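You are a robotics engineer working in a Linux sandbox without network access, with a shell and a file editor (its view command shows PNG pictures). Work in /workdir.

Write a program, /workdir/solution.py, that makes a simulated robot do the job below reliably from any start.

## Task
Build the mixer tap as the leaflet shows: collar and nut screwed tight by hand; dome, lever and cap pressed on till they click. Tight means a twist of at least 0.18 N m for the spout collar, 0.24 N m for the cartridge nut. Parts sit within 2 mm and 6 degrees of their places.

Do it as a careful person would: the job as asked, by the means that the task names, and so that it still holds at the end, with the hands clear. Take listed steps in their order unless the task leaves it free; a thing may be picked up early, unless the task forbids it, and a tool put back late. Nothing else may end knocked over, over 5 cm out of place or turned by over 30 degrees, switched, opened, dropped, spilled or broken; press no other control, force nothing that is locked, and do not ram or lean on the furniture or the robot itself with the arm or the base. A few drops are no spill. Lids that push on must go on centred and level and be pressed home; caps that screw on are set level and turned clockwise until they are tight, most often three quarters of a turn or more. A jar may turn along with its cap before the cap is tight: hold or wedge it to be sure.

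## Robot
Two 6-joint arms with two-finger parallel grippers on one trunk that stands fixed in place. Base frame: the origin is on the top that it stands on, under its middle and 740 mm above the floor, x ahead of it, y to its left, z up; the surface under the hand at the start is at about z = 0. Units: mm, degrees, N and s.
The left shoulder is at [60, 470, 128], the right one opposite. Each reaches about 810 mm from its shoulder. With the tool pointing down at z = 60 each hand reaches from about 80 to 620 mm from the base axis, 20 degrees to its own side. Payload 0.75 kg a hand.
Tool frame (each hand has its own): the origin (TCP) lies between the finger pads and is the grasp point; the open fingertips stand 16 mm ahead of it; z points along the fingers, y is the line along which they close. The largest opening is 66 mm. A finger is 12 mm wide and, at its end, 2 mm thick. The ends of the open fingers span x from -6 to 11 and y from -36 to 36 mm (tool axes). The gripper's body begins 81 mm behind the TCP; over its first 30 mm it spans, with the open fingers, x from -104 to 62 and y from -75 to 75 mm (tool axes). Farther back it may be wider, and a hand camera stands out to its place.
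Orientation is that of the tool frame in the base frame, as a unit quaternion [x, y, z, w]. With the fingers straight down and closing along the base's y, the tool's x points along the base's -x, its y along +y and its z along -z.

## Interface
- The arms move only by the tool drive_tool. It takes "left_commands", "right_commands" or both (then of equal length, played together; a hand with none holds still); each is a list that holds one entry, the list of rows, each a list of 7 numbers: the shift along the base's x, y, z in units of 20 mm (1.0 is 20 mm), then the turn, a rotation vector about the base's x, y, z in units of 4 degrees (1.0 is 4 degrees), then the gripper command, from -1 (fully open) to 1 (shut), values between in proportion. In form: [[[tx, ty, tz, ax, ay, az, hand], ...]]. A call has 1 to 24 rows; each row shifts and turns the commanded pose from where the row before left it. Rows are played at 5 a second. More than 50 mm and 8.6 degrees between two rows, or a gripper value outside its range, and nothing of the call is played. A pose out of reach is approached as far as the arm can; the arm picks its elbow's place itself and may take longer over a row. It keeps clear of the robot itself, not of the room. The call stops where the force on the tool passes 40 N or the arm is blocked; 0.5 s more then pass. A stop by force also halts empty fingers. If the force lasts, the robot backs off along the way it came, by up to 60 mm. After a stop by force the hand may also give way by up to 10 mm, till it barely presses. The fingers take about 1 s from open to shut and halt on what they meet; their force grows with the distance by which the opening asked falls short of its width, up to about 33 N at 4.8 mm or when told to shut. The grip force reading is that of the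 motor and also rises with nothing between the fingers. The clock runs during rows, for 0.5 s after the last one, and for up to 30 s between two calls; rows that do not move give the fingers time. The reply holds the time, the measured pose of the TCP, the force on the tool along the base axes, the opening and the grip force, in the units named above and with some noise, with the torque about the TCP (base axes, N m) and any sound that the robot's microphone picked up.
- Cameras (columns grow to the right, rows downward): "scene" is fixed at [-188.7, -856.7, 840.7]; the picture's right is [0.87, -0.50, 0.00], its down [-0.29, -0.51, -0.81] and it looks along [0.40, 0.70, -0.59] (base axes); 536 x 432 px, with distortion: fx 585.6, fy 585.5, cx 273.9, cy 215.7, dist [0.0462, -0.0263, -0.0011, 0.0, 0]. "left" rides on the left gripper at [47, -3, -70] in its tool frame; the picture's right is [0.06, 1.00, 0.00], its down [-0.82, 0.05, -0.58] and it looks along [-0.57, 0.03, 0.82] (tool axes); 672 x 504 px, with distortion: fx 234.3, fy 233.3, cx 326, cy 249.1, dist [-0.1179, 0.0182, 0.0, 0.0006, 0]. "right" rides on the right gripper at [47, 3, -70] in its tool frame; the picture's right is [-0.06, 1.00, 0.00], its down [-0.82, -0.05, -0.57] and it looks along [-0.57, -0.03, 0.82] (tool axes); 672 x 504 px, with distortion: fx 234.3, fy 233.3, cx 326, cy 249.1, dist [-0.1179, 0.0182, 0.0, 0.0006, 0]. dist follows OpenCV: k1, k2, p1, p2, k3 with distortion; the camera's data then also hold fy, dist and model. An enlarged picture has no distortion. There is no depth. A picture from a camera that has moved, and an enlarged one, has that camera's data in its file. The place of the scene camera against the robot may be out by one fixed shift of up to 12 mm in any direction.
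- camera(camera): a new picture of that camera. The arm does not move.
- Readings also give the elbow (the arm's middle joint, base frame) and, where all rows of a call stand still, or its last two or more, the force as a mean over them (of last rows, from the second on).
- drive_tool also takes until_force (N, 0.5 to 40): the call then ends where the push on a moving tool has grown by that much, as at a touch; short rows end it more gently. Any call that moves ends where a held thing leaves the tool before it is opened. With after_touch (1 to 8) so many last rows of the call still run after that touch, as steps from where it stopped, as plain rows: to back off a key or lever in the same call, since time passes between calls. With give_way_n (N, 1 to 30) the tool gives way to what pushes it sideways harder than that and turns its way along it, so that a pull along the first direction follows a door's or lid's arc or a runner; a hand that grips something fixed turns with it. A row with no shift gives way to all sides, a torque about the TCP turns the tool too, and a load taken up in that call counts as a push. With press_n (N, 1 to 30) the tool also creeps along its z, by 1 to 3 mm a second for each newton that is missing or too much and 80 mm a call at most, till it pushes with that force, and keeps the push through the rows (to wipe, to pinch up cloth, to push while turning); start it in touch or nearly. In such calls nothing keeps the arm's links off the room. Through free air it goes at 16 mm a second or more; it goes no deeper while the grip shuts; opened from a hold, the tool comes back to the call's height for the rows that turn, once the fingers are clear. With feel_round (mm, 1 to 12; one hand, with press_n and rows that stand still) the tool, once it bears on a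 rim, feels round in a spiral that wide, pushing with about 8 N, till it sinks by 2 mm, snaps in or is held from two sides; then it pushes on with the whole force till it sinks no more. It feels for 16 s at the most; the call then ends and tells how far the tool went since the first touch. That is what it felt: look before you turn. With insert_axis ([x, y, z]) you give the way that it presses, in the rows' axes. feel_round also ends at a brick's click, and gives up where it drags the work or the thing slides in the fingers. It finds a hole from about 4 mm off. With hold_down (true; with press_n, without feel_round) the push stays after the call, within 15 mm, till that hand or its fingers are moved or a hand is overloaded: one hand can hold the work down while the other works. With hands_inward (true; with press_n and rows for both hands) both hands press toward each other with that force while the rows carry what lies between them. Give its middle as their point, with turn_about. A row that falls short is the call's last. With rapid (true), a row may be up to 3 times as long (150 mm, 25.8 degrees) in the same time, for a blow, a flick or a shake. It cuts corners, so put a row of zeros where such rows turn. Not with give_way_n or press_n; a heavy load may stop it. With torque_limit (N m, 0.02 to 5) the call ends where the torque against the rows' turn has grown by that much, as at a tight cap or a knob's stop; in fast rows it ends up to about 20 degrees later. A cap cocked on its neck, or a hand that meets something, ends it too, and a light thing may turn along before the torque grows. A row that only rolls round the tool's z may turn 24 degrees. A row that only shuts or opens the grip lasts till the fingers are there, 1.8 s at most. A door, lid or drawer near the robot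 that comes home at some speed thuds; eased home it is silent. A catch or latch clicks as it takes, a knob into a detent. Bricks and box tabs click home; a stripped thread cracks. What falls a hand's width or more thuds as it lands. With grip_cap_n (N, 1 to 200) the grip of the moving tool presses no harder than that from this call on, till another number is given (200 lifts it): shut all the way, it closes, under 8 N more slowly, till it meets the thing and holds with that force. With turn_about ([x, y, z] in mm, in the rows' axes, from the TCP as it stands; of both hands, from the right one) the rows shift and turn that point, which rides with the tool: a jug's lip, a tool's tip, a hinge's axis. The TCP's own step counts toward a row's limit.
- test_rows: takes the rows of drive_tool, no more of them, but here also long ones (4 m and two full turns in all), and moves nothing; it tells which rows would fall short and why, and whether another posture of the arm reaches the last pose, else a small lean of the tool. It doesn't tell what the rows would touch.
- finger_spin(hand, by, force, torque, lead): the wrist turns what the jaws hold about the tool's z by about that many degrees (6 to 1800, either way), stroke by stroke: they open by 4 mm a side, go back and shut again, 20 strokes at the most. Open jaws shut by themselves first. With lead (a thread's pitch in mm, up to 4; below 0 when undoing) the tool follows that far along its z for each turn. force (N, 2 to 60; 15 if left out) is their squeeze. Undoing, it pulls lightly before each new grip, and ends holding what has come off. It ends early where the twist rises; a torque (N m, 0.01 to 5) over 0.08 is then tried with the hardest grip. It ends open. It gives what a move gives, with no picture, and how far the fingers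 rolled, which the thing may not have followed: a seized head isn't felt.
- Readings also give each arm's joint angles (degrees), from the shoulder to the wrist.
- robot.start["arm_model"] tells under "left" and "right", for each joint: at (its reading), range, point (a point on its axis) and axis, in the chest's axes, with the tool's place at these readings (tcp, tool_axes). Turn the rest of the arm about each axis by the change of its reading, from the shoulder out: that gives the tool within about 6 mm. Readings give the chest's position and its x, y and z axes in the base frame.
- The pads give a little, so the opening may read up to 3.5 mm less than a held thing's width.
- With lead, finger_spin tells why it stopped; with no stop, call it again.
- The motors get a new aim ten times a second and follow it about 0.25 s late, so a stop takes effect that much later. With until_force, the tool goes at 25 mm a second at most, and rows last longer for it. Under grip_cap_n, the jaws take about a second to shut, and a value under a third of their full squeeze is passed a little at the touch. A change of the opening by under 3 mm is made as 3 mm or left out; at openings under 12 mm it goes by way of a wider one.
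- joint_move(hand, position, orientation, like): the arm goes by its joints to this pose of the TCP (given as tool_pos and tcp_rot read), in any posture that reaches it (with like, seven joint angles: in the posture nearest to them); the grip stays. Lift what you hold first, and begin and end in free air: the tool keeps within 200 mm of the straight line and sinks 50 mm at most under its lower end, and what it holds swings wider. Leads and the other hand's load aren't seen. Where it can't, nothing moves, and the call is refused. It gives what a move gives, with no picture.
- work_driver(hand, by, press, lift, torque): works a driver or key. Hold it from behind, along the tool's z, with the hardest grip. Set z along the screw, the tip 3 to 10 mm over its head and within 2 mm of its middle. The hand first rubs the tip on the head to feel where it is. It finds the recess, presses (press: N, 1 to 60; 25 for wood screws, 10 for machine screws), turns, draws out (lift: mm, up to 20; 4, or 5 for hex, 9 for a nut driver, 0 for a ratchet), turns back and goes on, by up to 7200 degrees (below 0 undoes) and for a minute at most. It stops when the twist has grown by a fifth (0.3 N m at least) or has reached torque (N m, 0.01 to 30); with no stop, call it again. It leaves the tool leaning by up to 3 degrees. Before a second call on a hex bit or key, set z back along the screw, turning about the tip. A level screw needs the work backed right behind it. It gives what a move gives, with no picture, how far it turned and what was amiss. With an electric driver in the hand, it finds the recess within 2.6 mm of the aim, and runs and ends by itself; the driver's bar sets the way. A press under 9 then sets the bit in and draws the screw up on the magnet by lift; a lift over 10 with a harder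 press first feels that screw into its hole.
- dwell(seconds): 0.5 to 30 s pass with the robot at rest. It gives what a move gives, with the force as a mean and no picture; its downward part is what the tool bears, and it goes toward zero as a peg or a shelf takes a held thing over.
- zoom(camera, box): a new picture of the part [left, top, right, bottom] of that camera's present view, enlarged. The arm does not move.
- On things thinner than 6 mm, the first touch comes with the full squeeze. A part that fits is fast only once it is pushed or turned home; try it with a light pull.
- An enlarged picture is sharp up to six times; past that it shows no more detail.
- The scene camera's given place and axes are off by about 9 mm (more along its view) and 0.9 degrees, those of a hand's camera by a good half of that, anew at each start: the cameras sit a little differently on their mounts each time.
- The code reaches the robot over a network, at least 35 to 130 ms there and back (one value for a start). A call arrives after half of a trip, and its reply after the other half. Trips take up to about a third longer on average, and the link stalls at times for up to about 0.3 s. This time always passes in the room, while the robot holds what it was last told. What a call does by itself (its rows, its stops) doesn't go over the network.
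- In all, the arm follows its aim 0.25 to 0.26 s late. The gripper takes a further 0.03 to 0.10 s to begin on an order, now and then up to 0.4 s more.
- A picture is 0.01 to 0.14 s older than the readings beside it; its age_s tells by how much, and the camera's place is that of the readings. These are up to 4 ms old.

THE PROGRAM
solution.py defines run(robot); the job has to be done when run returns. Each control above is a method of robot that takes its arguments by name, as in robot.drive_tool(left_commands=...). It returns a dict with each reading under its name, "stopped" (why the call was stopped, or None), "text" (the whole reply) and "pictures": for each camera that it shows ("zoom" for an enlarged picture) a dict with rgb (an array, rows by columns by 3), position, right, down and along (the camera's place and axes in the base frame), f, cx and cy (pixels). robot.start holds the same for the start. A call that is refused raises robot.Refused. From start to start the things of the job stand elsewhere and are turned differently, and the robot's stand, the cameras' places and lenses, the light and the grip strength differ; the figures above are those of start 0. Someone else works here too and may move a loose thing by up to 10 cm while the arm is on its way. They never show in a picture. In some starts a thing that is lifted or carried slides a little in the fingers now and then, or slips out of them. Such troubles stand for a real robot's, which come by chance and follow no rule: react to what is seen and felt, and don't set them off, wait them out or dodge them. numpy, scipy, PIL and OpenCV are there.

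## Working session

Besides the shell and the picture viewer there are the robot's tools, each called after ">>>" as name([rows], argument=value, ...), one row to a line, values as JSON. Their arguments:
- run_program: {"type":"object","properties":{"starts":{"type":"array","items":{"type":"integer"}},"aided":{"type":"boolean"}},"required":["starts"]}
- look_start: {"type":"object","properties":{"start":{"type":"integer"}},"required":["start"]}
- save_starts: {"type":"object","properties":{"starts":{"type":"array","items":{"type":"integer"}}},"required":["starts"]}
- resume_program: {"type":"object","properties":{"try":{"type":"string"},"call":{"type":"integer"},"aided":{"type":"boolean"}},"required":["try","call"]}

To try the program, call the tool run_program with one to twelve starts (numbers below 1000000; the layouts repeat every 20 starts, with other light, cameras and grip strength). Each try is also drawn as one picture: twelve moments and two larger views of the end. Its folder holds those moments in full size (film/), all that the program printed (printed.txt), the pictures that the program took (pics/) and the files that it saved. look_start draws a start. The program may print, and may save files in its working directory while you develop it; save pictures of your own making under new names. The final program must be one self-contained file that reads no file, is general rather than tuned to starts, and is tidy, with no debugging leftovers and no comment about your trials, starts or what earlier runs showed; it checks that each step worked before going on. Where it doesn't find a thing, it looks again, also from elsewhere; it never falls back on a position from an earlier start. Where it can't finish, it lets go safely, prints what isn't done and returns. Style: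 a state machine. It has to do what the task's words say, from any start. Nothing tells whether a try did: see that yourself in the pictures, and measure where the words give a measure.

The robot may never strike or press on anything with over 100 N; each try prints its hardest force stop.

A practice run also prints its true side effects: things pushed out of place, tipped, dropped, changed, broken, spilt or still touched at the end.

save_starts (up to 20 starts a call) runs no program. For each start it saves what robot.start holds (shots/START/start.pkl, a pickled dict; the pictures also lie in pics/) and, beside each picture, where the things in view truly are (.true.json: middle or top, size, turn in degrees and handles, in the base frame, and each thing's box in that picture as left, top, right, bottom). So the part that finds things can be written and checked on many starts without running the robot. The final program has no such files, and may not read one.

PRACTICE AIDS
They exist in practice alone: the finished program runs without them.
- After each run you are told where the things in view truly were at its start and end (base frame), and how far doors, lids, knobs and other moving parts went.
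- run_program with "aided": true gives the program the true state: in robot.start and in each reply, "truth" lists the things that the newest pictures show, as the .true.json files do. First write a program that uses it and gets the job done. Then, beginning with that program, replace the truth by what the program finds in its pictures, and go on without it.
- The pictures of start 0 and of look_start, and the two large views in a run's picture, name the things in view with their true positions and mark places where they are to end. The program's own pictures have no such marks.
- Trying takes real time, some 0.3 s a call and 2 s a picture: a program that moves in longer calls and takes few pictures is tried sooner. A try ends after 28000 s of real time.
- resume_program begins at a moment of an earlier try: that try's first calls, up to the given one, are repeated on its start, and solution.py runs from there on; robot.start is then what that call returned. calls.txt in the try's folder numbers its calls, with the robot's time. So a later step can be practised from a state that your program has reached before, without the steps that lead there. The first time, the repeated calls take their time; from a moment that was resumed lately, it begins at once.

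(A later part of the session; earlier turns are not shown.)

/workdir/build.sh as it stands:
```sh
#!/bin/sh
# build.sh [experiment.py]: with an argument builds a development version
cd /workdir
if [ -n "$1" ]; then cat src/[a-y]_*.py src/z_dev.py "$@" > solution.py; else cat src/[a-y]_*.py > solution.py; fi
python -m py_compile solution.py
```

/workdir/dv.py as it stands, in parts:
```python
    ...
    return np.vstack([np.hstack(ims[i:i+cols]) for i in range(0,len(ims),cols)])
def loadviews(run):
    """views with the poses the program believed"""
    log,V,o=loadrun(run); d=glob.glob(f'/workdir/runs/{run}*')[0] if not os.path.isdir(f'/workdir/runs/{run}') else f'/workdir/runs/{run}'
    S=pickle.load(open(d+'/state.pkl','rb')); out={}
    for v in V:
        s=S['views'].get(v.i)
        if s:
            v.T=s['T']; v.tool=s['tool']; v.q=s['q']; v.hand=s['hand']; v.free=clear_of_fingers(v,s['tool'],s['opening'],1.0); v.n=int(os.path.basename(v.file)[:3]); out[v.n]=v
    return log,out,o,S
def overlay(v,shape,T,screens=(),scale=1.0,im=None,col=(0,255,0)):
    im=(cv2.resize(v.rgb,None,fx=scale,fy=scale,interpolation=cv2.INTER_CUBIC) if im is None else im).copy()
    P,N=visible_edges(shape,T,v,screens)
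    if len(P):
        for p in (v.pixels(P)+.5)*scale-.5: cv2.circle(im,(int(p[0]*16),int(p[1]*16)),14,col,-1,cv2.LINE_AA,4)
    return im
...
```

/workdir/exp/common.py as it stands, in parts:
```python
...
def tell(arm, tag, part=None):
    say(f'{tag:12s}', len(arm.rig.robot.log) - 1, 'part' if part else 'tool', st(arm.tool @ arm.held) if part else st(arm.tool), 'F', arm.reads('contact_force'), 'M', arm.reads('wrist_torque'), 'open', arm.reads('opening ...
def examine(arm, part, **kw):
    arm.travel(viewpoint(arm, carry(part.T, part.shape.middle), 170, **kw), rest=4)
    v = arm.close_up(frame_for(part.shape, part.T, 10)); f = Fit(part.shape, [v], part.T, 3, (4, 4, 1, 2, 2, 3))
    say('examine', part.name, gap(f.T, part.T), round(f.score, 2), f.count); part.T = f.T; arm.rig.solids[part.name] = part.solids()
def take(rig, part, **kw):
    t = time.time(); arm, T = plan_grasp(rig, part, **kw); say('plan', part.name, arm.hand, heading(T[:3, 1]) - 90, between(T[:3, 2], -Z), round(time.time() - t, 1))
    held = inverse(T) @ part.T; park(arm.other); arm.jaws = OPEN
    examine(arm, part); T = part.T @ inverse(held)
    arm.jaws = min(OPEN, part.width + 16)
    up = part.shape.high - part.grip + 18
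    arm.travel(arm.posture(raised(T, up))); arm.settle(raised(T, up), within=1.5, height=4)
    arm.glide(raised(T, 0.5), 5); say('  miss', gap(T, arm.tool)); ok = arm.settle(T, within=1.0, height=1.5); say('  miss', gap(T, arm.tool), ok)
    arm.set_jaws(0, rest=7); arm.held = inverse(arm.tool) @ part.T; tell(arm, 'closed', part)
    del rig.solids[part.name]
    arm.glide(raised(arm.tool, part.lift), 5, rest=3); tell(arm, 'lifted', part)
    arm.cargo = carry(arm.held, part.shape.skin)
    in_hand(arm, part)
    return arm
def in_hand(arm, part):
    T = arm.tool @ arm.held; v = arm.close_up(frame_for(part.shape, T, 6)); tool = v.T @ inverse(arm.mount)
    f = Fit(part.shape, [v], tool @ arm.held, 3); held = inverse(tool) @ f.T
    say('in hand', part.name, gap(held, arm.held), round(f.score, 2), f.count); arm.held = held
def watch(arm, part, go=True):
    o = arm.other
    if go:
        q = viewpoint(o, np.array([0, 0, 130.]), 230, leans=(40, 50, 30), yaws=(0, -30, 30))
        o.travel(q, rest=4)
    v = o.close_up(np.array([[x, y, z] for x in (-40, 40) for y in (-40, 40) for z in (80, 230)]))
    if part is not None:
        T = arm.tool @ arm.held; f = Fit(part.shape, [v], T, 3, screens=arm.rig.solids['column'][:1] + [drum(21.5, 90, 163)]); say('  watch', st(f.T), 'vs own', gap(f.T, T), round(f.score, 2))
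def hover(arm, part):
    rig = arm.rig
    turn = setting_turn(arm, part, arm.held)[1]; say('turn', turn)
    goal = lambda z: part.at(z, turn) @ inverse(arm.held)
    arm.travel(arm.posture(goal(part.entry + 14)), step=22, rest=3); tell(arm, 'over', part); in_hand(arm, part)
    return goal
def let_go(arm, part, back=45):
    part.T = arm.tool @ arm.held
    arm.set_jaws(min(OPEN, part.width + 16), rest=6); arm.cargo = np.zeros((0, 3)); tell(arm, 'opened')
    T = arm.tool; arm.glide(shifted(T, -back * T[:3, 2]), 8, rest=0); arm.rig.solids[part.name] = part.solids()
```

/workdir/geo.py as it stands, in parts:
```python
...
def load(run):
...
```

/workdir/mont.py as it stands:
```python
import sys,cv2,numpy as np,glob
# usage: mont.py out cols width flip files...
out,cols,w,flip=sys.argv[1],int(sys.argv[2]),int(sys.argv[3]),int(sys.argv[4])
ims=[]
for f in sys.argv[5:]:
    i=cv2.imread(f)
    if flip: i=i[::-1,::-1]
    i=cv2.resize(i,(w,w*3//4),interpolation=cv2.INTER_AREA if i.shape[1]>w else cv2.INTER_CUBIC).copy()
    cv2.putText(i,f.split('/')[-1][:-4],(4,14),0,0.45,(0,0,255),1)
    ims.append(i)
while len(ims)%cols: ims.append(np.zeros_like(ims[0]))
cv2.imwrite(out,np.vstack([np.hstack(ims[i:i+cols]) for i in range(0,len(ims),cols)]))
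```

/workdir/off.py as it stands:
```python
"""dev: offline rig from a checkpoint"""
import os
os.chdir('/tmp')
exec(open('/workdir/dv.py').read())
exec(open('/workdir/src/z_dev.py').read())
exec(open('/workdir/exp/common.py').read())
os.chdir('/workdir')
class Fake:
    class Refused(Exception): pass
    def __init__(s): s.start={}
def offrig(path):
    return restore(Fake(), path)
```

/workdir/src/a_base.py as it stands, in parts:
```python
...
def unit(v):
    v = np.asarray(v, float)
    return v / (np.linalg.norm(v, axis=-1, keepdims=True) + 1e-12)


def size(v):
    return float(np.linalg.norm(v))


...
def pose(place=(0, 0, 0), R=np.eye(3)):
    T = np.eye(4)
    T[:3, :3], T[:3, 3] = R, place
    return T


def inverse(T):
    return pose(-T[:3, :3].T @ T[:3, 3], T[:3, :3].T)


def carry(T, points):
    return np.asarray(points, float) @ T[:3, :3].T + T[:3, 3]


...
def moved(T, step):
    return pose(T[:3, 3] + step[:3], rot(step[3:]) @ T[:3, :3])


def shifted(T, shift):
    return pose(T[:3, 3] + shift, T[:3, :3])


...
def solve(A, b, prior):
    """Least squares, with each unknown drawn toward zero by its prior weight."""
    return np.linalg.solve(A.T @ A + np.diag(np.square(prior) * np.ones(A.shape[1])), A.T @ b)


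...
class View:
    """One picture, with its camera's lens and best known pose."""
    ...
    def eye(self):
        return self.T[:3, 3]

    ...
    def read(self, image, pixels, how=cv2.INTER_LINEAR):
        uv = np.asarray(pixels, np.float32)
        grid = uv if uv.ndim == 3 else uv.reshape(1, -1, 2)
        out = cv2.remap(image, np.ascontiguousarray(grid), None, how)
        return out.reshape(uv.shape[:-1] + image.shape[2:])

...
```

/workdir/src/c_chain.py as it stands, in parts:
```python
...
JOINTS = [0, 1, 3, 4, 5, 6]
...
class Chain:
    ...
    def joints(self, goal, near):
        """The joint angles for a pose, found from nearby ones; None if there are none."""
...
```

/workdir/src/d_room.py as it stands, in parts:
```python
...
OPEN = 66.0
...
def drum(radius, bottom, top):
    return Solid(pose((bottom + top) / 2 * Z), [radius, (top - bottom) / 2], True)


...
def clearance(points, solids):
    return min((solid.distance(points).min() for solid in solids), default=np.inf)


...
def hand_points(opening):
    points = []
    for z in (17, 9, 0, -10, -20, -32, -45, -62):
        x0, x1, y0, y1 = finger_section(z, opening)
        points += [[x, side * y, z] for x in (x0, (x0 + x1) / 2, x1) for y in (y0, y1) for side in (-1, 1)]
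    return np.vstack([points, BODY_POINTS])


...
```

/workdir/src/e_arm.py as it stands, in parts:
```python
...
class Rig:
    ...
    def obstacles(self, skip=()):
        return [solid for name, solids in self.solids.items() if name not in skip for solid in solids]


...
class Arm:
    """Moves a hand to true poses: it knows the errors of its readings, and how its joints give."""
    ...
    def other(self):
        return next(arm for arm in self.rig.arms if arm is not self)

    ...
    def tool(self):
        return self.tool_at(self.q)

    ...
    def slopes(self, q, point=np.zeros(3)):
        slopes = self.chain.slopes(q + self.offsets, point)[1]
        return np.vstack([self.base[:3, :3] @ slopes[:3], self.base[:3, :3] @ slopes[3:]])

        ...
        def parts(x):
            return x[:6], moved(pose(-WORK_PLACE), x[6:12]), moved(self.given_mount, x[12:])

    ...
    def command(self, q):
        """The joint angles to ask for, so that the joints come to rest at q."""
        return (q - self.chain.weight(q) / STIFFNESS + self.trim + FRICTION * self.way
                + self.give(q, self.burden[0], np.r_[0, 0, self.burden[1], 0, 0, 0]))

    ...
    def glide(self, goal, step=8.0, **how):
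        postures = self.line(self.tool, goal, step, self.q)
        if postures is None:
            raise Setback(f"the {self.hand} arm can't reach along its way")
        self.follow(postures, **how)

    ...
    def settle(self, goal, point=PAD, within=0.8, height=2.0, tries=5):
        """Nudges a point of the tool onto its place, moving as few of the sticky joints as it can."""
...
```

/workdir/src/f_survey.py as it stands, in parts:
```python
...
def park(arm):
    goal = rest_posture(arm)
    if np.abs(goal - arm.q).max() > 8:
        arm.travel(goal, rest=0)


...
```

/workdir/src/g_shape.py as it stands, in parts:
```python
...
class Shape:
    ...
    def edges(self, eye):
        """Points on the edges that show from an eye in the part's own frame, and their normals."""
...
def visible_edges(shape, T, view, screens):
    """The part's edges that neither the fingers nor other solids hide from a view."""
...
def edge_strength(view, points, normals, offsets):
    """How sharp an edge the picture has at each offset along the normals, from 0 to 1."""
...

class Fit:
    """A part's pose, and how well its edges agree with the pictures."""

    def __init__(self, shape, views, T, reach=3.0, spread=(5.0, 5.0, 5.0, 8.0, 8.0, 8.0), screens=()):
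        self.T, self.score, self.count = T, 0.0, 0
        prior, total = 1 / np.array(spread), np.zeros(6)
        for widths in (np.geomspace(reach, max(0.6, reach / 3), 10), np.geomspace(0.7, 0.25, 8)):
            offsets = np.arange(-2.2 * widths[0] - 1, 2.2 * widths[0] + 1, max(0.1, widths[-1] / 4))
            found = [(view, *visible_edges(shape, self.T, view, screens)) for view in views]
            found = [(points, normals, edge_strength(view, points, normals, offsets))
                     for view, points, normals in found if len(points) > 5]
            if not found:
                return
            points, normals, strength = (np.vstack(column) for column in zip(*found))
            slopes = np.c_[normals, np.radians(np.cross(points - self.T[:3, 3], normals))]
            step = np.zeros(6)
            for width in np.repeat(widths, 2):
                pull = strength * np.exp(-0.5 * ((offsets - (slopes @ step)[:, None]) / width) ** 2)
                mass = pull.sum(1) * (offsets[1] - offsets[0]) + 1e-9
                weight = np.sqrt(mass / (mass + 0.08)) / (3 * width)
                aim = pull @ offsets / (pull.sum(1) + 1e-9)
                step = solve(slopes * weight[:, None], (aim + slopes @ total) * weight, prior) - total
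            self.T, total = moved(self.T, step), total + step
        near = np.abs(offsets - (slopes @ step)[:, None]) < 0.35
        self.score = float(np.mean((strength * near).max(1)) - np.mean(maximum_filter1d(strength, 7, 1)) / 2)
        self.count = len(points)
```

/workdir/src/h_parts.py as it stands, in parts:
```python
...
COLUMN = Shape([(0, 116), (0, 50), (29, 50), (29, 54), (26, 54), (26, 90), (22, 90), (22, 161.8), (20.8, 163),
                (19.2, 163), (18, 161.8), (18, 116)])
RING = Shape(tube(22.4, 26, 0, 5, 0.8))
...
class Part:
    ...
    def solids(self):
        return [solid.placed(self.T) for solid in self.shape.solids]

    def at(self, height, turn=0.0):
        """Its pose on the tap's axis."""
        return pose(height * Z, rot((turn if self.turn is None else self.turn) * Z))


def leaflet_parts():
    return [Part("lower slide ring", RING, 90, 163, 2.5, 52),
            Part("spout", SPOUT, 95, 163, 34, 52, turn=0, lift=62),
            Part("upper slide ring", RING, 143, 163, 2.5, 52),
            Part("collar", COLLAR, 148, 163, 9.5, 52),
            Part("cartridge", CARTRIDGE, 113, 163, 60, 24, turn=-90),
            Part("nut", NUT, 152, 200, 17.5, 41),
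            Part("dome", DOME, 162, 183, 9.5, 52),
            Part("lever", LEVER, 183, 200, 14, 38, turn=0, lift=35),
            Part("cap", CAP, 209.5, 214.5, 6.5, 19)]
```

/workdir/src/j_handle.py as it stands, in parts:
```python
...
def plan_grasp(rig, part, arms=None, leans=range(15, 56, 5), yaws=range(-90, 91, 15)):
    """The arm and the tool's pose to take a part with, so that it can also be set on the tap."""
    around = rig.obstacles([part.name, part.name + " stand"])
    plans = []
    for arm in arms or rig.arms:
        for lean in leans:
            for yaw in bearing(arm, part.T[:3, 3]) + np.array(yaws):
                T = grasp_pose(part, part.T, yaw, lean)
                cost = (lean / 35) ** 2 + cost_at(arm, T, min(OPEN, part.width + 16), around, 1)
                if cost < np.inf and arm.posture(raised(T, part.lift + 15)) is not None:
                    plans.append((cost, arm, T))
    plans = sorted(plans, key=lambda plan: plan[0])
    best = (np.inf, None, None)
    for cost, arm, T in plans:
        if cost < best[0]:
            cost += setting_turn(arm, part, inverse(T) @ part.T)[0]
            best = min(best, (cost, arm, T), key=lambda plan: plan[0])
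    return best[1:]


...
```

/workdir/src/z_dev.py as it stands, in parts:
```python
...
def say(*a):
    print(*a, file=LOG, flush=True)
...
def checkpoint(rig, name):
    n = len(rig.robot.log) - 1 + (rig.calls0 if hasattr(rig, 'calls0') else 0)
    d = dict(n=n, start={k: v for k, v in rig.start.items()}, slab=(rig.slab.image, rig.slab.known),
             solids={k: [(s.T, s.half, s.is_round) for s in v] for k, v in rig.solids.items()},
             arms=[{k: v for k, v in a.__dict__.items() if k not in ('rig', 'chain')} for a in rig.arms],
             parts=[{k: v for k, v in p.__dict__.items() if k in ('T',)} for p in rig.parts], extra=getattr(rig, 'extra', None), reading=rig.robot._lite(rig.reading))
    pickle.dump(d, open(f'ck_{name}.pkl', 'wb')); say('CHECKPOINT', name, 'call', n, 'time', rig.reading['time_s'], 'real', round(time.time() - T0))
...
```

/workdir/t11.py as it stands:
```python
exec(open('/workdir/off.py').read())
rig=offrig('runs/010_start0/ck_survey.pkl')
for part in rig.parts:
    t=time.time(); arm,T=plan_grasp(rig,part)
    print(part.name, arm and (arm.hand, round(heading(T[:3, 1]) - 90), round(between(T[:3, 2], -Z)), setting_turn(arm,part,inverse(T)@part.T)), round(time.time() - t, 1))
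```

```bash
cd /workdir; python - <<'EOF'
s=open('src/g_shape.py').read()
i=s.index('class Fit:')
s=s[:i]+'''class Evidence:
    """The edges that pictures have near those of a part in a supposed pose."""

    def __init__(self, shape, views, T, span, screens):
        self.step = max(0.08, span / 50)
        self.offsets = np.arange(-span, span, self.step)
        found = [(view, *visible_edges(shape, T, view, screens)) for view in views]
        found = [(points, normals, edge_strength(view, points, normals, self.offsets))
                 for view, points, normals in found if len(points) > 5]
        self.count = sum(len(points) for points, _, _ in found)
        if found:
            points, normals, self.strength = (np.vstack(column) for column in zip(*found))
            self.slopes = np.c_[normals, np.radians(np.cross(points - T[:3, 3], normals))]

    def _look_up(self, table, steps):
        cells = np.round((steps @ self.slopes.T - self.offsets[0]) / self.step).astype(int)
        return table[np.arange(self.count), np.clip(cells, 0, len(self.offsets) - 1)]

    def draw_in(self, steps, widths, before, spread):
        """Lets each of many small changes of the pose settle on the nearest edges."""
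        squares = (self.slopes[:, :, None] * self.slopes[:, None]).reshape(-1, 36)
        for width in widths:
            mass, moment = (gaussian_filter1d(self.strength * factor, width / self.step, 1, mode="constant") * 2.5 * width
                            for factor in (1, self.offsets))
            aims, weights = moment / (mass + 1e-9), mass / (mass + 0.08) / (3 * width) ** 2
            for _ in range(3):
                weight = self._look_up(weights, steps)
                pull = (weight * self._look_up(aims, steps)) @ self.slopes - before / spread ** 2
                steps = np.linalg.solve((weight @ squares).reshape(-1, 6, 6) + np.diag(spread ** -2), pull[..., None])[..., 0]
        return steps

    def scores(self, steps):
        near = maximum_filter1d(self.strength, 2 * round(0.3 / self.step) + 1, 1)
        return self._look_up(near, steps).mean(1) - near.mean() / 2


class Fit:
    """The pose near a guess at which a part's edges agree best with the pictures.

    spread tells how far off the guess may be along each axis (mm) and about it (degrees).
    """

    def __init__(self, shape, views, guess, spread=(2, 2, 2, 3, 3, 3), screens=()):
        self.T, self.score, self.count = guess, 0.0, 0
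        spread = np.array(spread, float)
        reach = spread[:3].max() + np.radians(spread[3:].max()) * shape.radius / 2
        evidence = Evidence(shape, views, guess, 2.5 * reach + 1.5, screens)
        if not evidence.count:
            return
        steps = np.random.default_rng(0).normal(size=(300, 6)) * spread * np.linspace(0, 1.3, 300)[:, None] ** 0.5
        steps = evidence.draw_in(steps, np.geomspace(max(0.6, reach / 4), 0.35, 4), np.zeros(6), 2 * spread)
        merits, best = evidence.scores(steps) - 0.004 * np.square(steps / spread).sum(1), -np.inf
        for _ in range(3):
            first = total = steps[merits.argmax()]
            merits[np.abs((steps - first) @ evidence.slopes.T).mean(1) < 0.4] = -np.inf
            T = moved(guess, first)
            for widths in ((0.6, 0.45, 0.35), (0.3, 0.25)):
                close = Evidence(shape, views, T, 3.0, screens)
                if not close.count:
                    break
                step = close.draw_in(np.zeros((1, 6)), widths, total, 2 * spread)
                T, total, score = moved(T, step[0]), total + step[0], float(close.scores(step)[0])
            else:
                merit = score - 0.004 * np.square(total / spread).sum()
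                if merit > best:
                    self.T, self.score, self.count, best = T, score, close.count, merit
'''
open('src/g_shape.py','w').write(s)
s=open('dv.py').read()
i=s.index('def loadviews'); j=s.index('def overlay')
t=open('t12.py').read(); t=t[t.index('def loadviews'):t.index("log,V,S=loadviews")]
open('dv.py','w').write(s[:i]+t+s[j:])
EOF
cat > t12.py <<'EOF'
exec(open('/workdir/dv.py').read())
log,V,S=loadviews('011')
ck=pickle.load(open('runs/011_start0/ck_ring_over.pkl','rb')); held=ck['arms'][0]['held']
ims=[]
for n in (60,66):
    v=V[n]
    for k,d in enumerate(([0,0,0,0,0,0],[1,1,1,3,-3,0],[-1,-1,1,-3,3,0],[1,-1,-1,0,5,0],[3,2,3,0,-5,0])):
        t=time.time(); f=Fit(RING,[v],moved(v.tool@held,np.array(d,float))); h=inverse(v.tool)@f.T
        print(n,h[:3,3],h[:3,2],round(f.score,3),round(time.time()-t,2))
        if k==0: ims.append(overlay(v,RING,f.T,scale=1.4))
for n,v in V.items():
    f=Fit(COLUMN,[v],np.eye(4),(2,2,2,.1,.1,.1)); print(n,v.hand,f.T[:3,3],round(f.score,2),f.count)
    if v.hand=='right':
        z={68:176,74:161,80:102,83:90}[n]
        f=Fit(RING,[v],pose([0,0,z]),screens=[drum(21.5,50,163)]); print('   ring',f.T[:3,3],f.T[:3,2],round(f.score,2))
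EOF
python t12.py
```

```text
60 [ 4.02 -0.6  15.1 ] [-0.42 -0.01 -0.91] 0.592 0.3
60 [ 3.9  -0.61 15.3 ] [-0.42 -0.01 -0.91] 0.592 0.27
60 [ 4.02 -0.59 15.07] [-0.42 -0.01 -0.91] 0.594 0.3
60 [ 4.02 -0.6  15.1 ] [-0.42 -0.01 -0.91] 0.593 0.3
60 [ 1.97  0.86 17.96] [-0.41  0.03 -0.91] 0.422 0.29
66 [ 3.25 -1.12 17.23] [-0.41  0.02 -0.91] 0.501 0.3
66 [ 3.99 -0.62 15.15] [-0.42 -0.01 -0.91] 0.622 0.31
66 [ 3.8  -2.5  15.39] [-0.41  0.1  -0.9 ] 0.424 0.29
66 [ 2.81 -1.23 18.61] [-0.42  0.07 -0.9 ] 0.448 0.31
66 [ 4.   -0.63 15.13] [-0.42 -0.01 -0.91] 0.622 0.33
47 left [0. 0. 0.] 0.0 0
60 left [0. 0. 0.] 0.0 0
66 left [-0.28 -0.25 -0.55] 0.57 203
68 right [0.06 0.4  0.12] 0.48 422
   ring [ -0.28   1.85 178.14] [ 0.01 -0.03  1.  ] 0.43
74 right [ 0.44  0.63 -0.37] 0.45 422
   ring [ -2.25   0.88 162.7 ] [-0.01  0.08  1.  ] 0.38
80 right [ 0.69  0.85 -0.46] 0.49 422
   ring [ -1.09  -0.46 106.35] [-0.07  0.06  1.  ] 0.4
83 right [ 0.61  0.68 -0.23] 0.52 422
   ring [ 0.21 -0.88 91.87] [-0.02  0.    1.  ] 0.53
```

```bash
cd /workdir; python - <<'EOF'
s=open('src/g_shape.py').read()
old=s[s.index("        steps = np.random.default_rng(0)"):s.index("        for _ in range(3):\n            first")]
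new='''        chance, steps, best = np.random.default_rng(0), np.zeros((1, 6)), -np.inf
        for scatter, width in ((1.1, max(0.6, reach / 4)), (0.7, 0.7), (0.6, 0.5), (0.4, 0.5)):
            tries = steps[chance.integers(len(steps), size=160)] + chance.normal(size=(160, 6)) * spread * scatter
            steps = evidence.draw_in(np.vstack([steps, tries]), np.geomspace(width, 0.35, 3), np.zeros(6), 2 * spread)
            merits, kept = evidence.scores(steps) - 0.004 * np.square(steps / spread).sum(1), []
            for _ in range(6):
                kept.append(steps[merits.argmax()])
                merits[np.abs((steps - kept[-1]) @ evidence.slopes.T).mean(1) < 0.3] = -np.inf
            steps = np.array(kept)
'''
s=s.replace(old,new)
s=s.replace('''        for _ in range(3):
            first = total = steps[merits.argmax()]
            merits[np.abs((steps - first) @ evidence.slopes.T).mean(1) < 0.4] = -np.inf
            T = moved(guess, first)
''','''        for total in steps[:3]:
            T = moved(guess, total)
''')
open('src/g_shape.py','w').write(s)
EOF
python t12.py
```

```text
60 [ 4.02 -0.6  15.1 ] [-0.42 -0.01 -0.91] 0.593 0.35
60 [ 3.98 -0.59 15.16] [-0.42 -0.01 -0.91] 0.592 0.42
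60 [ 4.03 -0.59 15.07] [-0.42 -0.01 -0.91] 0.593 0.35
60 [ 4.02 -0.61 15.09] [-0.42 -0.01 -0.91] 0.592 0.35
60 [ 3.93 -0.59 15.23] [-0.42 -0.01 -0.91] 0.593 0.3
66 [ 3.98 -0.62 15.16] [-0.42 -0.01 -0.91] 0.622 0.35
66 [ 4.01 -0.62 15.12] [-0.42 -0.01 -0.91] 0.623 0.4
66 [ 3.98 -0.62 15.17] [-0.42 -0.01 -0.91] 0.621 0.4
66 [ 3.97 -0.61 15.19] [-0.42 -0.01 -0.91] 0.622 0.36
66 [ 4.02 -0.63 15.11] [-0.42 -0.01 -0.91] 0.623 0.35
47 left [0. 0. 0.] 0.0 0
60 left [0. 0. 0.] 0.0 0
66 left [-0.26 -0.24 -0.57] 0.57 204
68 right [0.18 0.6  0.02] 0.48 422
   ring [ -0.1    2.02 178.01] [ 0.01 -0.03  1.  ] 0.43
74 right [ 0.45  0.67 -0.4 ] 0.45 422
   ring [ -1.03   1.36 164.26] [-0.03  0.02  1.  ] 0.36
80 right [ 0.69  0.79 -0.45] 0.49 422
   ring [ -0.65  -0.54 105.69] [-0.08  0.08  0.99] 0.41
83 right [ 0.63  0.73 -0.4 ] 0.52 422
   ring [ 0.19 -0.9  91.92] [-0.02  0.    1.  ] 0.53
```

```bash
cd /workdir
python - <<'EOF'
s=open('src/j_handle.py').read()
s=s.replace('''around = rig.obstacles([part.name, part.name + " stand"])''','''around = rig.obstacles([part.name, part.name + " stand"]) + part.solids()[1:]''')
open('src/j_handle.py','w').write(s)
s=open('src/h_parts.py').read()
s=s.replace('SPOUT, 95, 163, 34, 52','SPOUT, 95, 163, 42, 52')
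open('src/h_parts.py','w').write(s)
s=open('exp/common.py').read()
s=s.replace("[v], part.T, 3, (4, 4, 1, 2, 2, 3))","[v], part.T, (2, 2, 0.7, 1, 1, 2))").replace("tool @ arm.held, 3)","tool @ arm.held, (1.5, 1.5, 1.5, 3, 3, 2))").replace("[v], T, 3, screens","[v], T, screens")
s=s.replace("""    f = Fit(part.shape, [v], tool @ arm.held, (1.5""","""    c = Fit(COLUMN, [v], np.eye(4), (1, 1, 1, .05, .05, .05), screens=[drum(27, *(T[2, 3] + np.array([part.shape.low, part.shape.high])))] if part.shape is not RING else ()) if size(T[:2, 3]) < 20 else None
    if c: say('  column', c.T[:3, 3], round(c.score, 2), c.count)
    f = Fit(part.shape, [v], tool @ arm.held, (1.5""")
s=s.replace("    o = arm.other\n    if go:\n","    o = arm.other\n    if go and size(o.tool[:2, 3]) > 200:\n")
s=s.replace("park(arm.other); arm.jaws = OPEN","arm.jaws = OPEN\n    if kw.get('park', size(arm.other.tool[:2, 3] - part.T[:2, 3]) < 260): park(arm.other)")
s+='''
def lag(arm):
    return arm.chain.joints(arm.aim, arm.q) - arm.q
'''
open('exp/common.py','w').write(s)
EOF
cat > exp/e3.py <<'EOF'
RESUME='/workdir/runs/011_start0/ck_ring1.pkl'
def main(rig):
    rig.parts[0].T = rig.parts[0].at(90); rig.solids[rig.parts[0].name] = rig.parts[0].solids()
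    park(rig.arms[1])
    part = rig.parts[1]; arm = take(rig, part); say('lag', lag(arm), arm.command(arm.q) - arm.q); goal = hover(arm, part); say('lag', lag(arm), arm.command(arm.q) - arm.q)
    watch(arm, part); checkpoint(rig, 'spout_over')
    arm.glide(goal(part.entry + 4), 3); ok = arm.settle(goal(part.entry + 4), arm.held[:3, 3], 0.7); tell(arm, f'hover {ok}', part)
    for z in (157, 145, 130, 115, 100, 90):
        arm.glide(goal(z), 2.5, learn=False); tell(arm, f'down {z}', part)
        if z in (157, 90): watch(arm, part, False)
    in_hand(arm, part); checkpoint(rig, 'spout_down')
EOF
./build.sh exp/common.py exp/e3.py; python t11.py | head -2
```

```text
lower slide ring ('left', 56, 25, (np.float64(0.00890864115621536), np.float64(-113.50015884818401))) 2.2
spout ('left', -66, 26, (np.float64(0.3139026473459745), 0)) 1.3
```

>>> resume_program(try="011_start0", call=63, aided=true)

```text
start 0: the program ran to its end; ended at 158 s after 1 calls; force stops 0; side effects: none; picture: runs/012_start0/film.png
truly, at the start (base frame, mm): slide ring middle [470.0, 255.0, 27.0], turned 180.0 degrees; tap spout middle [416.0, 155.0, 52.0], turned -90.0 degrees; slide ring middle [380.0, 255.0, 27.0], turned 180.0 degrees; tap cartridge middle [479.0, -133.0, 54.0], turned 5.0 degrees; spout collar middle [261.0, 224.0, 19.0], turned 115.0 degrees; cartridge nut middle [420.0, -175.0, 23.0], turned -90.0 degrees; dome cover middle [488.0, -208.0, 22.0], turned -101.0 degrees; tap lever middle [447.0, -275.0, 32.0], turned -90.0 degrees; lever cap middle [330.0, -265.0, 26.0], turned -90.0 degrees; tap body middle [370.0, -15.0, 87.0], turned -90.0 degrees; tap parts board middle [370.0, -15.0, 31.0], turned -90.0 degrees; mixer tap leaflet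 middle [672.0, -90.0, 133.0], turned -93.0 degrees
truly, at the end (base frame, mm): slide ring middle [470.0, 255.0, 27.0], turned 180.0 degrees; tap spout middle [416.0, 155.0, 52.0], turned -90.0 degrees; slide ring middle [371.0, -15.0, 93.0], turned 66.0 degrees; tap cartridge middle [479.0, -133.0, 54.0], turned 5.0 degrees; spout collar middle [261.0, 224.0, 19.0], turned 115.0 degrees; cartridge nut middle [420.0, -175.0, 23.0], turned -90.0 degrees; dome cover middle [488.0, -208.0, 22.0], turned -101.0 degrees; tap lever middle [447.0, -275.0, 32.0], turned -90.0 degrees; lever cap middle [330.0, -265.0, 26.0], turned -90.0 degrees; tap body middle [370.0, -15.0, 87.0], turned -90.0 degrees; tap parts board middle [370.0, -15.0, 31.0], turned -90.0 degrees; mixer tap leaflet middle [672.0, -90.0, 133.0], turned -93.0 degrees; orange t-shirt middle [672.0, -434.0, 44.0], its own corners (two of the hem, then the upper outer ends) [[680.0, -527.0, 3.0], [654.0, -423.0, 2.0], [801.0, -514.0, 12.0], [613.0, -502.0, 1.0]], the middle of its top edge [704.0, -323.0, 5.0], 12% lying open
w), rest=4)
    ~~~~~~~~~~^^^^^^^^^^^^^^^^^^^^^^^^^^^^^^^^^^^^^^^^^^^^^^^^^^^^^^^^^^^^^^^^^^^^^
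  File "solution.py", line 771, in travel
    legs = self.route(goal, skip)
  File "solution.py", line 749, in route
    tight = [np.array([min(margin, solid.distance(self.outline(q)).min() - 2) for solid in solids])
                                                  ~~~~~~~~~~~~^^^
  File "solution.py", line 665, in outline
    T, points, _ = self.chain.frames(q + self.offsets)
                                     ~~^~~~~~~~~~~~~~
TypeError: unsupported operand type(s) for +: 'NoneType' and 'float'
```

```bash
cd /workdir; cat runs/012_start0/log.txt; python mont.py v/m.png 3 560 0 runs/012_start0/pics/*zoom.png
```

```text
plan spout left -66.46603200319643 25.722770285998948 1.4
Traceback (most recent call last):
  File "solution.py", line 1240, in run
    try: main(rig)
         ~~~~^^^^^
  File "solution.py", line 1309, in main
    part = rig.parts[1]; arm = take(rig, part); say('lag', lag(arm), arm.command(arm.q) - arm.q); goal = hover(arm, part); say('lag', lag(arm), arm.command(arm.q) - arm.q)
                               ~~~~^^^^^^^^^^^
  File "solution.py", line 1267, in take
    examine(arm, part); T = part.T @ inverse(held)
    ~~~~~~~^^^^^^^^^^^
  File "solution.py", line 1260, in examine
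    arm.travel(viewpoint(arm, carry(part.T, part.shape.middle), 170, **kw), rest=4)
    ~~~~~~~~~~^^^^^^^^^^^^^^^^^^^^^^^^^^^^^^^^^^^^^^^^^^^^^^^^^^^^^^^^^^^^^^^^^^^^^
  File "solution.py", line 771, in travel
    legs = self.route(goal, skip)
  File "solution.py", line 749, in route
    tight = [np.array([min(margin, solid.distance(self.outline(q)).min() - 2) for solid in solids])
                                                  ~~~~~~~~~~~~^^^
  File "solution.py", line 665, in outline
    T, points, _ = self.chain.frames(q + self.offsets)
                                     ~~^~~~~~~~~~~~~~
TypeError: unsupported operand type(s) for +: 'NoneType' and 'float'

real 113 cpu 4 {'drive_tool': 3, 'n_drive_tool': 1}
```

View /workdir/v/m.png

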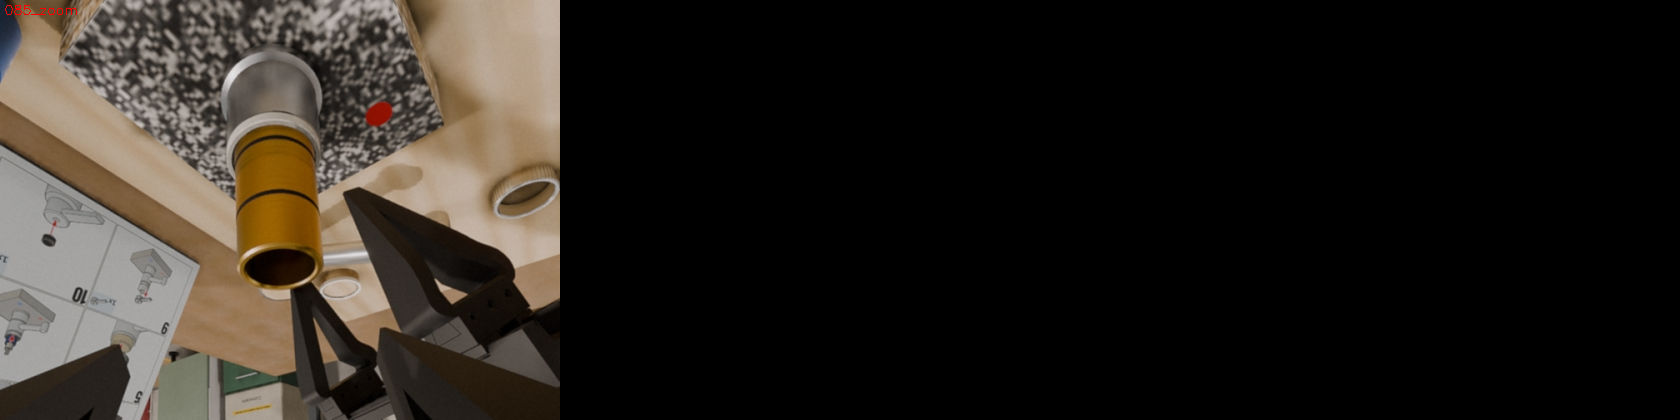

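```bash
cd /workdir; python - <<'EOF'
s=open('exp/common.py').read()
s=s.replace("T = arm.tool; arm.glide(shifted(T, -back * T[:3, 2]), 8, rest=0); arm.rig.solids[part.name] = part.solids()","arm.rig.solids[part.name] = part.solids(); withdraw(arm)")
s+='''
def withdraw(arm):
    T = arm.tool; way = unit(-T[:3, 2] + 0.3 * unit((arm.shoulder - T[:3, 3]) * [1, 1, 0]) * 0)
    for back in range(20, 120, 5):
        if clearance(carry(shifted(T, back * way), hand_points(arm.jaws)), arm.rig.obstacles()) > 16: break
    arm.glide(shifted(T, back * way), 10, rest=0)
'''
open('exp/common.py','w').write(s)
s=open('exp/e3.py').read()
s=s.replace("    park(rig.arms[1])\n","    withdraw(rig.arms[0]); park(rig.arms[1])\n")
open('exp/e3.py','w').write(s)
EOF
./build.sh exp/common.py exp/e3.py
cat >> off.py <<'EOF'
class Dry:
    """kinematic stand-in: joints go where Arm.command meant them to"""
    class Refused(Exception): pass
    def __init__(s): s.start={}; s.log=[0]; s.time=0
    def _lite(s,r): return r
    def attach(s,rig): s.rig=rig; rig.robot=s; s.r=dict(rig.reading)
    def set(s,arm,q):
        T=arm.chain.tool(q); h=arm.hand; s.r=dict(s.r); j=np.zeros(7); j[JOINTS]=q
        s.r[h+'_joint angles']=list(j); s.r[h+'_tool_pos']=list(T[:3,3]); s.r['stopped']=None; s.r['text']=''
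    def drive_tool(s,**kw):
        for arm in s.rig.arms:
            rows=kw.get(arm.hand+'_commands')
            if rows:
                assert len(rows[0])<=24
                s.time+=len(rows[0])/5+.5
                q=arm.q; c=arm.chain.joints(arm.aim,q)
                for _ in range(4): q=q+c-arm.command(q)
                s.set(arm,q); s.r[arm.hand+'_opening']=arm.jaws
        s.r['time_s']=s.time; s.log.append(0); return s.r
def dry(path):
    rig=offrig(path); Dry().attach(rig)
    class F:
        def __init__(s,shape,views,guess,*a,**k): s.T=guess; s.score=.6; s.count=100
    def pic(arm,*a):
        v=View(arm.rig.start['pictures'][arm.hand],arm.tool@arm.mount); v.arm=arm; v.q=arm.q; return v
    globals()['Fit']=F; Arm.picture=pic; Arm.close_up=pic; globals()['checkpoint']=lambda *a:None
    globals()['say']=print
    return rig
EOF
cat > dry.py <<'EOF'
exec(open('/workdir/off.py').read())
exec(open(sys.argv[1]).read())
rig=dry(RESUME); main(rig); print('sim time',rig.robot.time)
EOF
python dry.py exp/e3.py
```

```text
plan spout left -66.46603200319643 25.722770285998948 1.3
examine spout [0. 0. 0. 0. 0. 0.] 0.6 100
  miss [ 0.   0.  -0.5  0.   0.   0. ]
  miss [ 0.   0.  -0.5  0.   0.   0. ] True
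closed       6 part [120.68 170.    13.2   -0.    -1.7    0.  ] F [ 2.1 -4.6 -0.2] M [-0.05 -0.06  0.02] open 0.0 0.0
lifted       7 part [120.68 170.    75.2   -0.    -1.7    0.  ] F [ 2.1 -4.6 -0.2] M [-0.05 -0.06  0.02] open 0.0 0.0
in hand spout [0. 0. 0. 0. 0. 0.] 0.6 100
lag [-0.18 -1.85 -0.82  0.59  0.    0.31] [-0.18 -1.85 -0.82  0.59  0.    0.31]
turn 0
over         9 part [ -0.   0. 177.  -0.  -0.  -0.] F [ 2.1 -4.6 -0.2] M [-0.05 -0.06  0.02] open 0.0 0.0
  column [0. 0. 0.] 0.6 100
in hand spout [ 0.  0.  0. -0.  0.  0.] 0.6 100
lag [ 0.22 -0.54 -0.18  0.62 -0.45  0.01] [ 0.22 -0.54 -0.18  0.62 -0.45  0.01]
  watch [ -0.   0. 177.  -0.  -0.  -0.] vs own [0. 0. 0. 0. 0. 0.] 0.6
hover True   11 part [ -0.   0. 167.   0.  -0.   0.] F [ 2.1 -4.6 -0.2] M [-0.05 -0.06  0.02] open 0.0 0.0
down 157     12 part [ -0.   0. 157.   0.  -0.   0.] F [ 2.1 -4.6 -0.2] M [-0.05 -0.06  0.02] open 0.0 0.0
  watch [ -0.   0. 157.   0.  -0.   0.] vs own [0. 0. 0. 0. 0. 0.] 0.6
down 145     13 part [ -0.   0. 145.   0.  -0.   0.] F [ 2.1 -4.6 -0.2] M [-0.05 -0.06  0.02] open 0.0 0.0
down 130     14 part [ -0.   0. 130.  -0.  -0.  -0.] F [ 2.1 -4.6 -0.2] M [-0.05 -0.06  0.02] open 0.0 0.0
down 115     15 part [ -0.   0. 115.   0.  -0.   0.] F [ 2.1 -4.6 -0.2] M [-0.05 -0.06  0.02] open 0.0 0.0
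down 100     16 part [ -0.   0. 100.   0.  -0.   0.] F [ 2.1 -4.6 -0.2] M [-0.05 -0.06  0.02] open 0.0 0.0
down 90      17 part [-0.  0. 90.  0.  0.  0.] F [ 2.1 -4.6 -0.2] M [-0.05 -0.06  0.02] open 0.0 0.0
  watch [-0.  0. 90.  0.  0.  0.] vs own [0. 0. 0. 0. 0. 0.] 0.6
  column [0. 0. 0.] 0.6 100
in hand spout [ 0.  0.  0.  0. -0.  0.] 0.6 100
sim time 47.89999999999999
```

>>> resume_program(try="011_start0", call=63, aided=true)

```text
start 0: the program ran to its end; ended at 225 s after 30 calls; force stops 0; side effects: mixer spout is still touched; picture: runs/013_start0/film.png
truly, at the start (base frame, mm): slide ring middle [470.0, 255.0, 27.0], turned 180.0 degrees; tap spout middle [416.0, 155.0, 52.0], turned -90.0 degrees; slide ring middle [380.0, 255.0, 27.0], turned 180.0 degrees; tap cartridge middle [479.0, -133.0, 54.0], turned 5.0 degrees; spout collar middle [261.0, 224.0, 19.0], turned 115.0 degrees; cartridge nut middle [420.0, -175.0, 23.0], turned -90.0 degrees; dome cover middle [488.0, -208.0, 22.0], turned -101.0 degrees; tap lever middle [447.0, -275.0, 32.0], turned -90.0 degrees; lever cap middle [330.0, -265.0, 26.0], turned -90.0 degrees; tap body middle [370.0, -15.0, 87.0], turned -90.0 degrees; tap parts board middle [370.0, -15.0, 31.0], turned -90.0 degrees; mixer tap leaflet middle [672.0, -90.0, 133.0], turned -93.0 degrees
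truly, at the end (base frame, mm): tap spout middle [297.0, -17.0, 136.0], turned -89.0 degrees; slide ring middle [371.0, -15.0, 93.0], turned 67.0 degrees; tap cartridge middle [479.0, -133.0, 54.0], turned 5.0 degrees; spout collar middle [261.0, 224.0, 19.0], turned 115.0 degrees; cartridge nut middle [420.0, -175.0, 23.0], turned -90.0 degrees; dome cover middle [488.0, -208.0, 22.0], turned -101.0 degrees; tap lever middle [447.0, -275.0, 32.0], turned -90.0 degrees; lever cap middle [330.0, -265.0, 26.0], turned -90.0 degrees; tap body middle [370.0, -15.0, 87.0], turned -90.0 degrees; tap parts board middle [370.0, -15.0, 31.0], turned -90.0 degrees; mixer tap leaflet middle [672.0, -90.0, 133.0], turned -93.0 degrees
```

```bash
cd /workdir; cat runs/013_start0/log.txt; python mont.py v/m.png 3 500 0 $(ls runs/013_start0/pics/*zoom.png | tail -n +2)
```

```text
plan spout left -66.46603200319643 25.722770285998948 1.1
examine spout [ 0.49  0.04  0.85  0.81 -0.26 -0.5 ] 0.54 395
  miss [ 0.81  1.69 -1.82  0.81 -0.38 -0.34]
  miss [ 0.92 -0.01  0.96  0.41 -0.1  -0.37] True
closed       8 part [121.17 170.04  14.05   0.8   -1.96  -0.51] F [-1.9  2.4  4.3] M [ 0.12  0.07 -0.07] open 51.7 33.3
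lifted       9 part [120.1  171.66  70.67   0.96  -1.2   -0.51] F [ 1.  -0.3 -5.6] M [-0.07 -0.24  0.03] open 51.7 33.7
in hand spout [-0.25 -1.2   0.84  1.05 -1.8   0.16] 0.54 250
lag [ 0.02 -2.22 -1.01 -0.06 -0.12  0.7 ] [-0.11 -1.9  -0.9   0.17 -0.02  0.51]
turn 0
over         12 part [ -0.08   0.14 177.37   0.16  -0.2   -0.2 ] F [ 0.1 -1.5 -1.7] M [ 0.13 -0.14  0.01] open 51.7 33.0
  column [-0.2  -0.63  0.06] 0.48 250
in hand spout [ 0.73 -0.48 -0.89  0.57  0.4  -0.12] 0.56 248
lag [ 0.2  -0.62 -0.14  0.36 -0.6   0.36] [ 0.29 -0.6  -0.26  0.15 -0.46  0.21]
  watch [  0.93   0.63 175.5   -0.02  -0.36   3.06] vs own [ 2.36 -0.32 -0.54 -0.45 -0.97  3.4 ] 0.5
CHECKPOINT spout_over call 78 time 194.6 real 64
hover False  21 part [ -1.05   0.4  165.86   0.25  -0.42   0.09] F [ 0.7 -1.6 -4.5] M [-0.1  -0.22  0.04] open 51.7 32.5
down 157     22 part [ -0.42  -0.79 158.76  -0.16  -0.08  -0.1 ] F [ 0.6 -0.7 -1.2] M [ 0.1  -0.17 -0.02] open 51.7 32.5
  watch [  0.69   0.03 158.23   1.47  -0.24   1.97] vs own [ 1.1   0.82 -0.52  1.63 -0.17  2.08] 0.48
down 145     24 part [ -0.66  -0.79 145.79  -0.03   0.09  -0.08] F [ 3.3 -6.6 -1.9] M [ 0.05 -0.08  0.01] open 51.7 32.8
down 130     25 part [ -0.6   -0.61 130.38  -0.24  -0.17  -0.19] F [ 3.8 -6.5 -1.7] M [ 0.04 -0.09  0.  ] open 51.7 32.7
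down 115     26 part [ -0.91  -0.56 116.34  -0.14  -0.37  -0.19] F [ 0.  -1.2 -0.6] M [ 0.04 -0.05 -0.02] open 51.7 33.0
down 100     27 part [ -0.69  -0.84 104.8   -0.51  -0.21   0.01] F [-0.8  0.9 -0.8] M [ 0.12 -0.11 -0.01] open 51.7 33.0
down 90      28 part [-0.48 -1.05 96.04 -0.66 -0.32  0.1 ] F [-0.6  1.3  2.6] M [ 0.05  0.01 -0.02] open 51.7 32.7
  watch [-0.55 -1.06 97.15  1.43  0.33  2.37] vs own [-0.08 -0.01  1.11  2.08  0.66  2.28] 0.49
  column [ 0.12 -0.7  -0.18] 0.54 294
in hand spout [ 0.71  0.28  0.04 -0.27  0.82 -0.06] 0.47 245
CHECKPOINT spout_down call 93 time 224.2 real 136
real 136 cpu 11 {'drive_tool': 116, 'n_drive_tool': 23, 'zoom': 10, 'n_zoom': 7}
```

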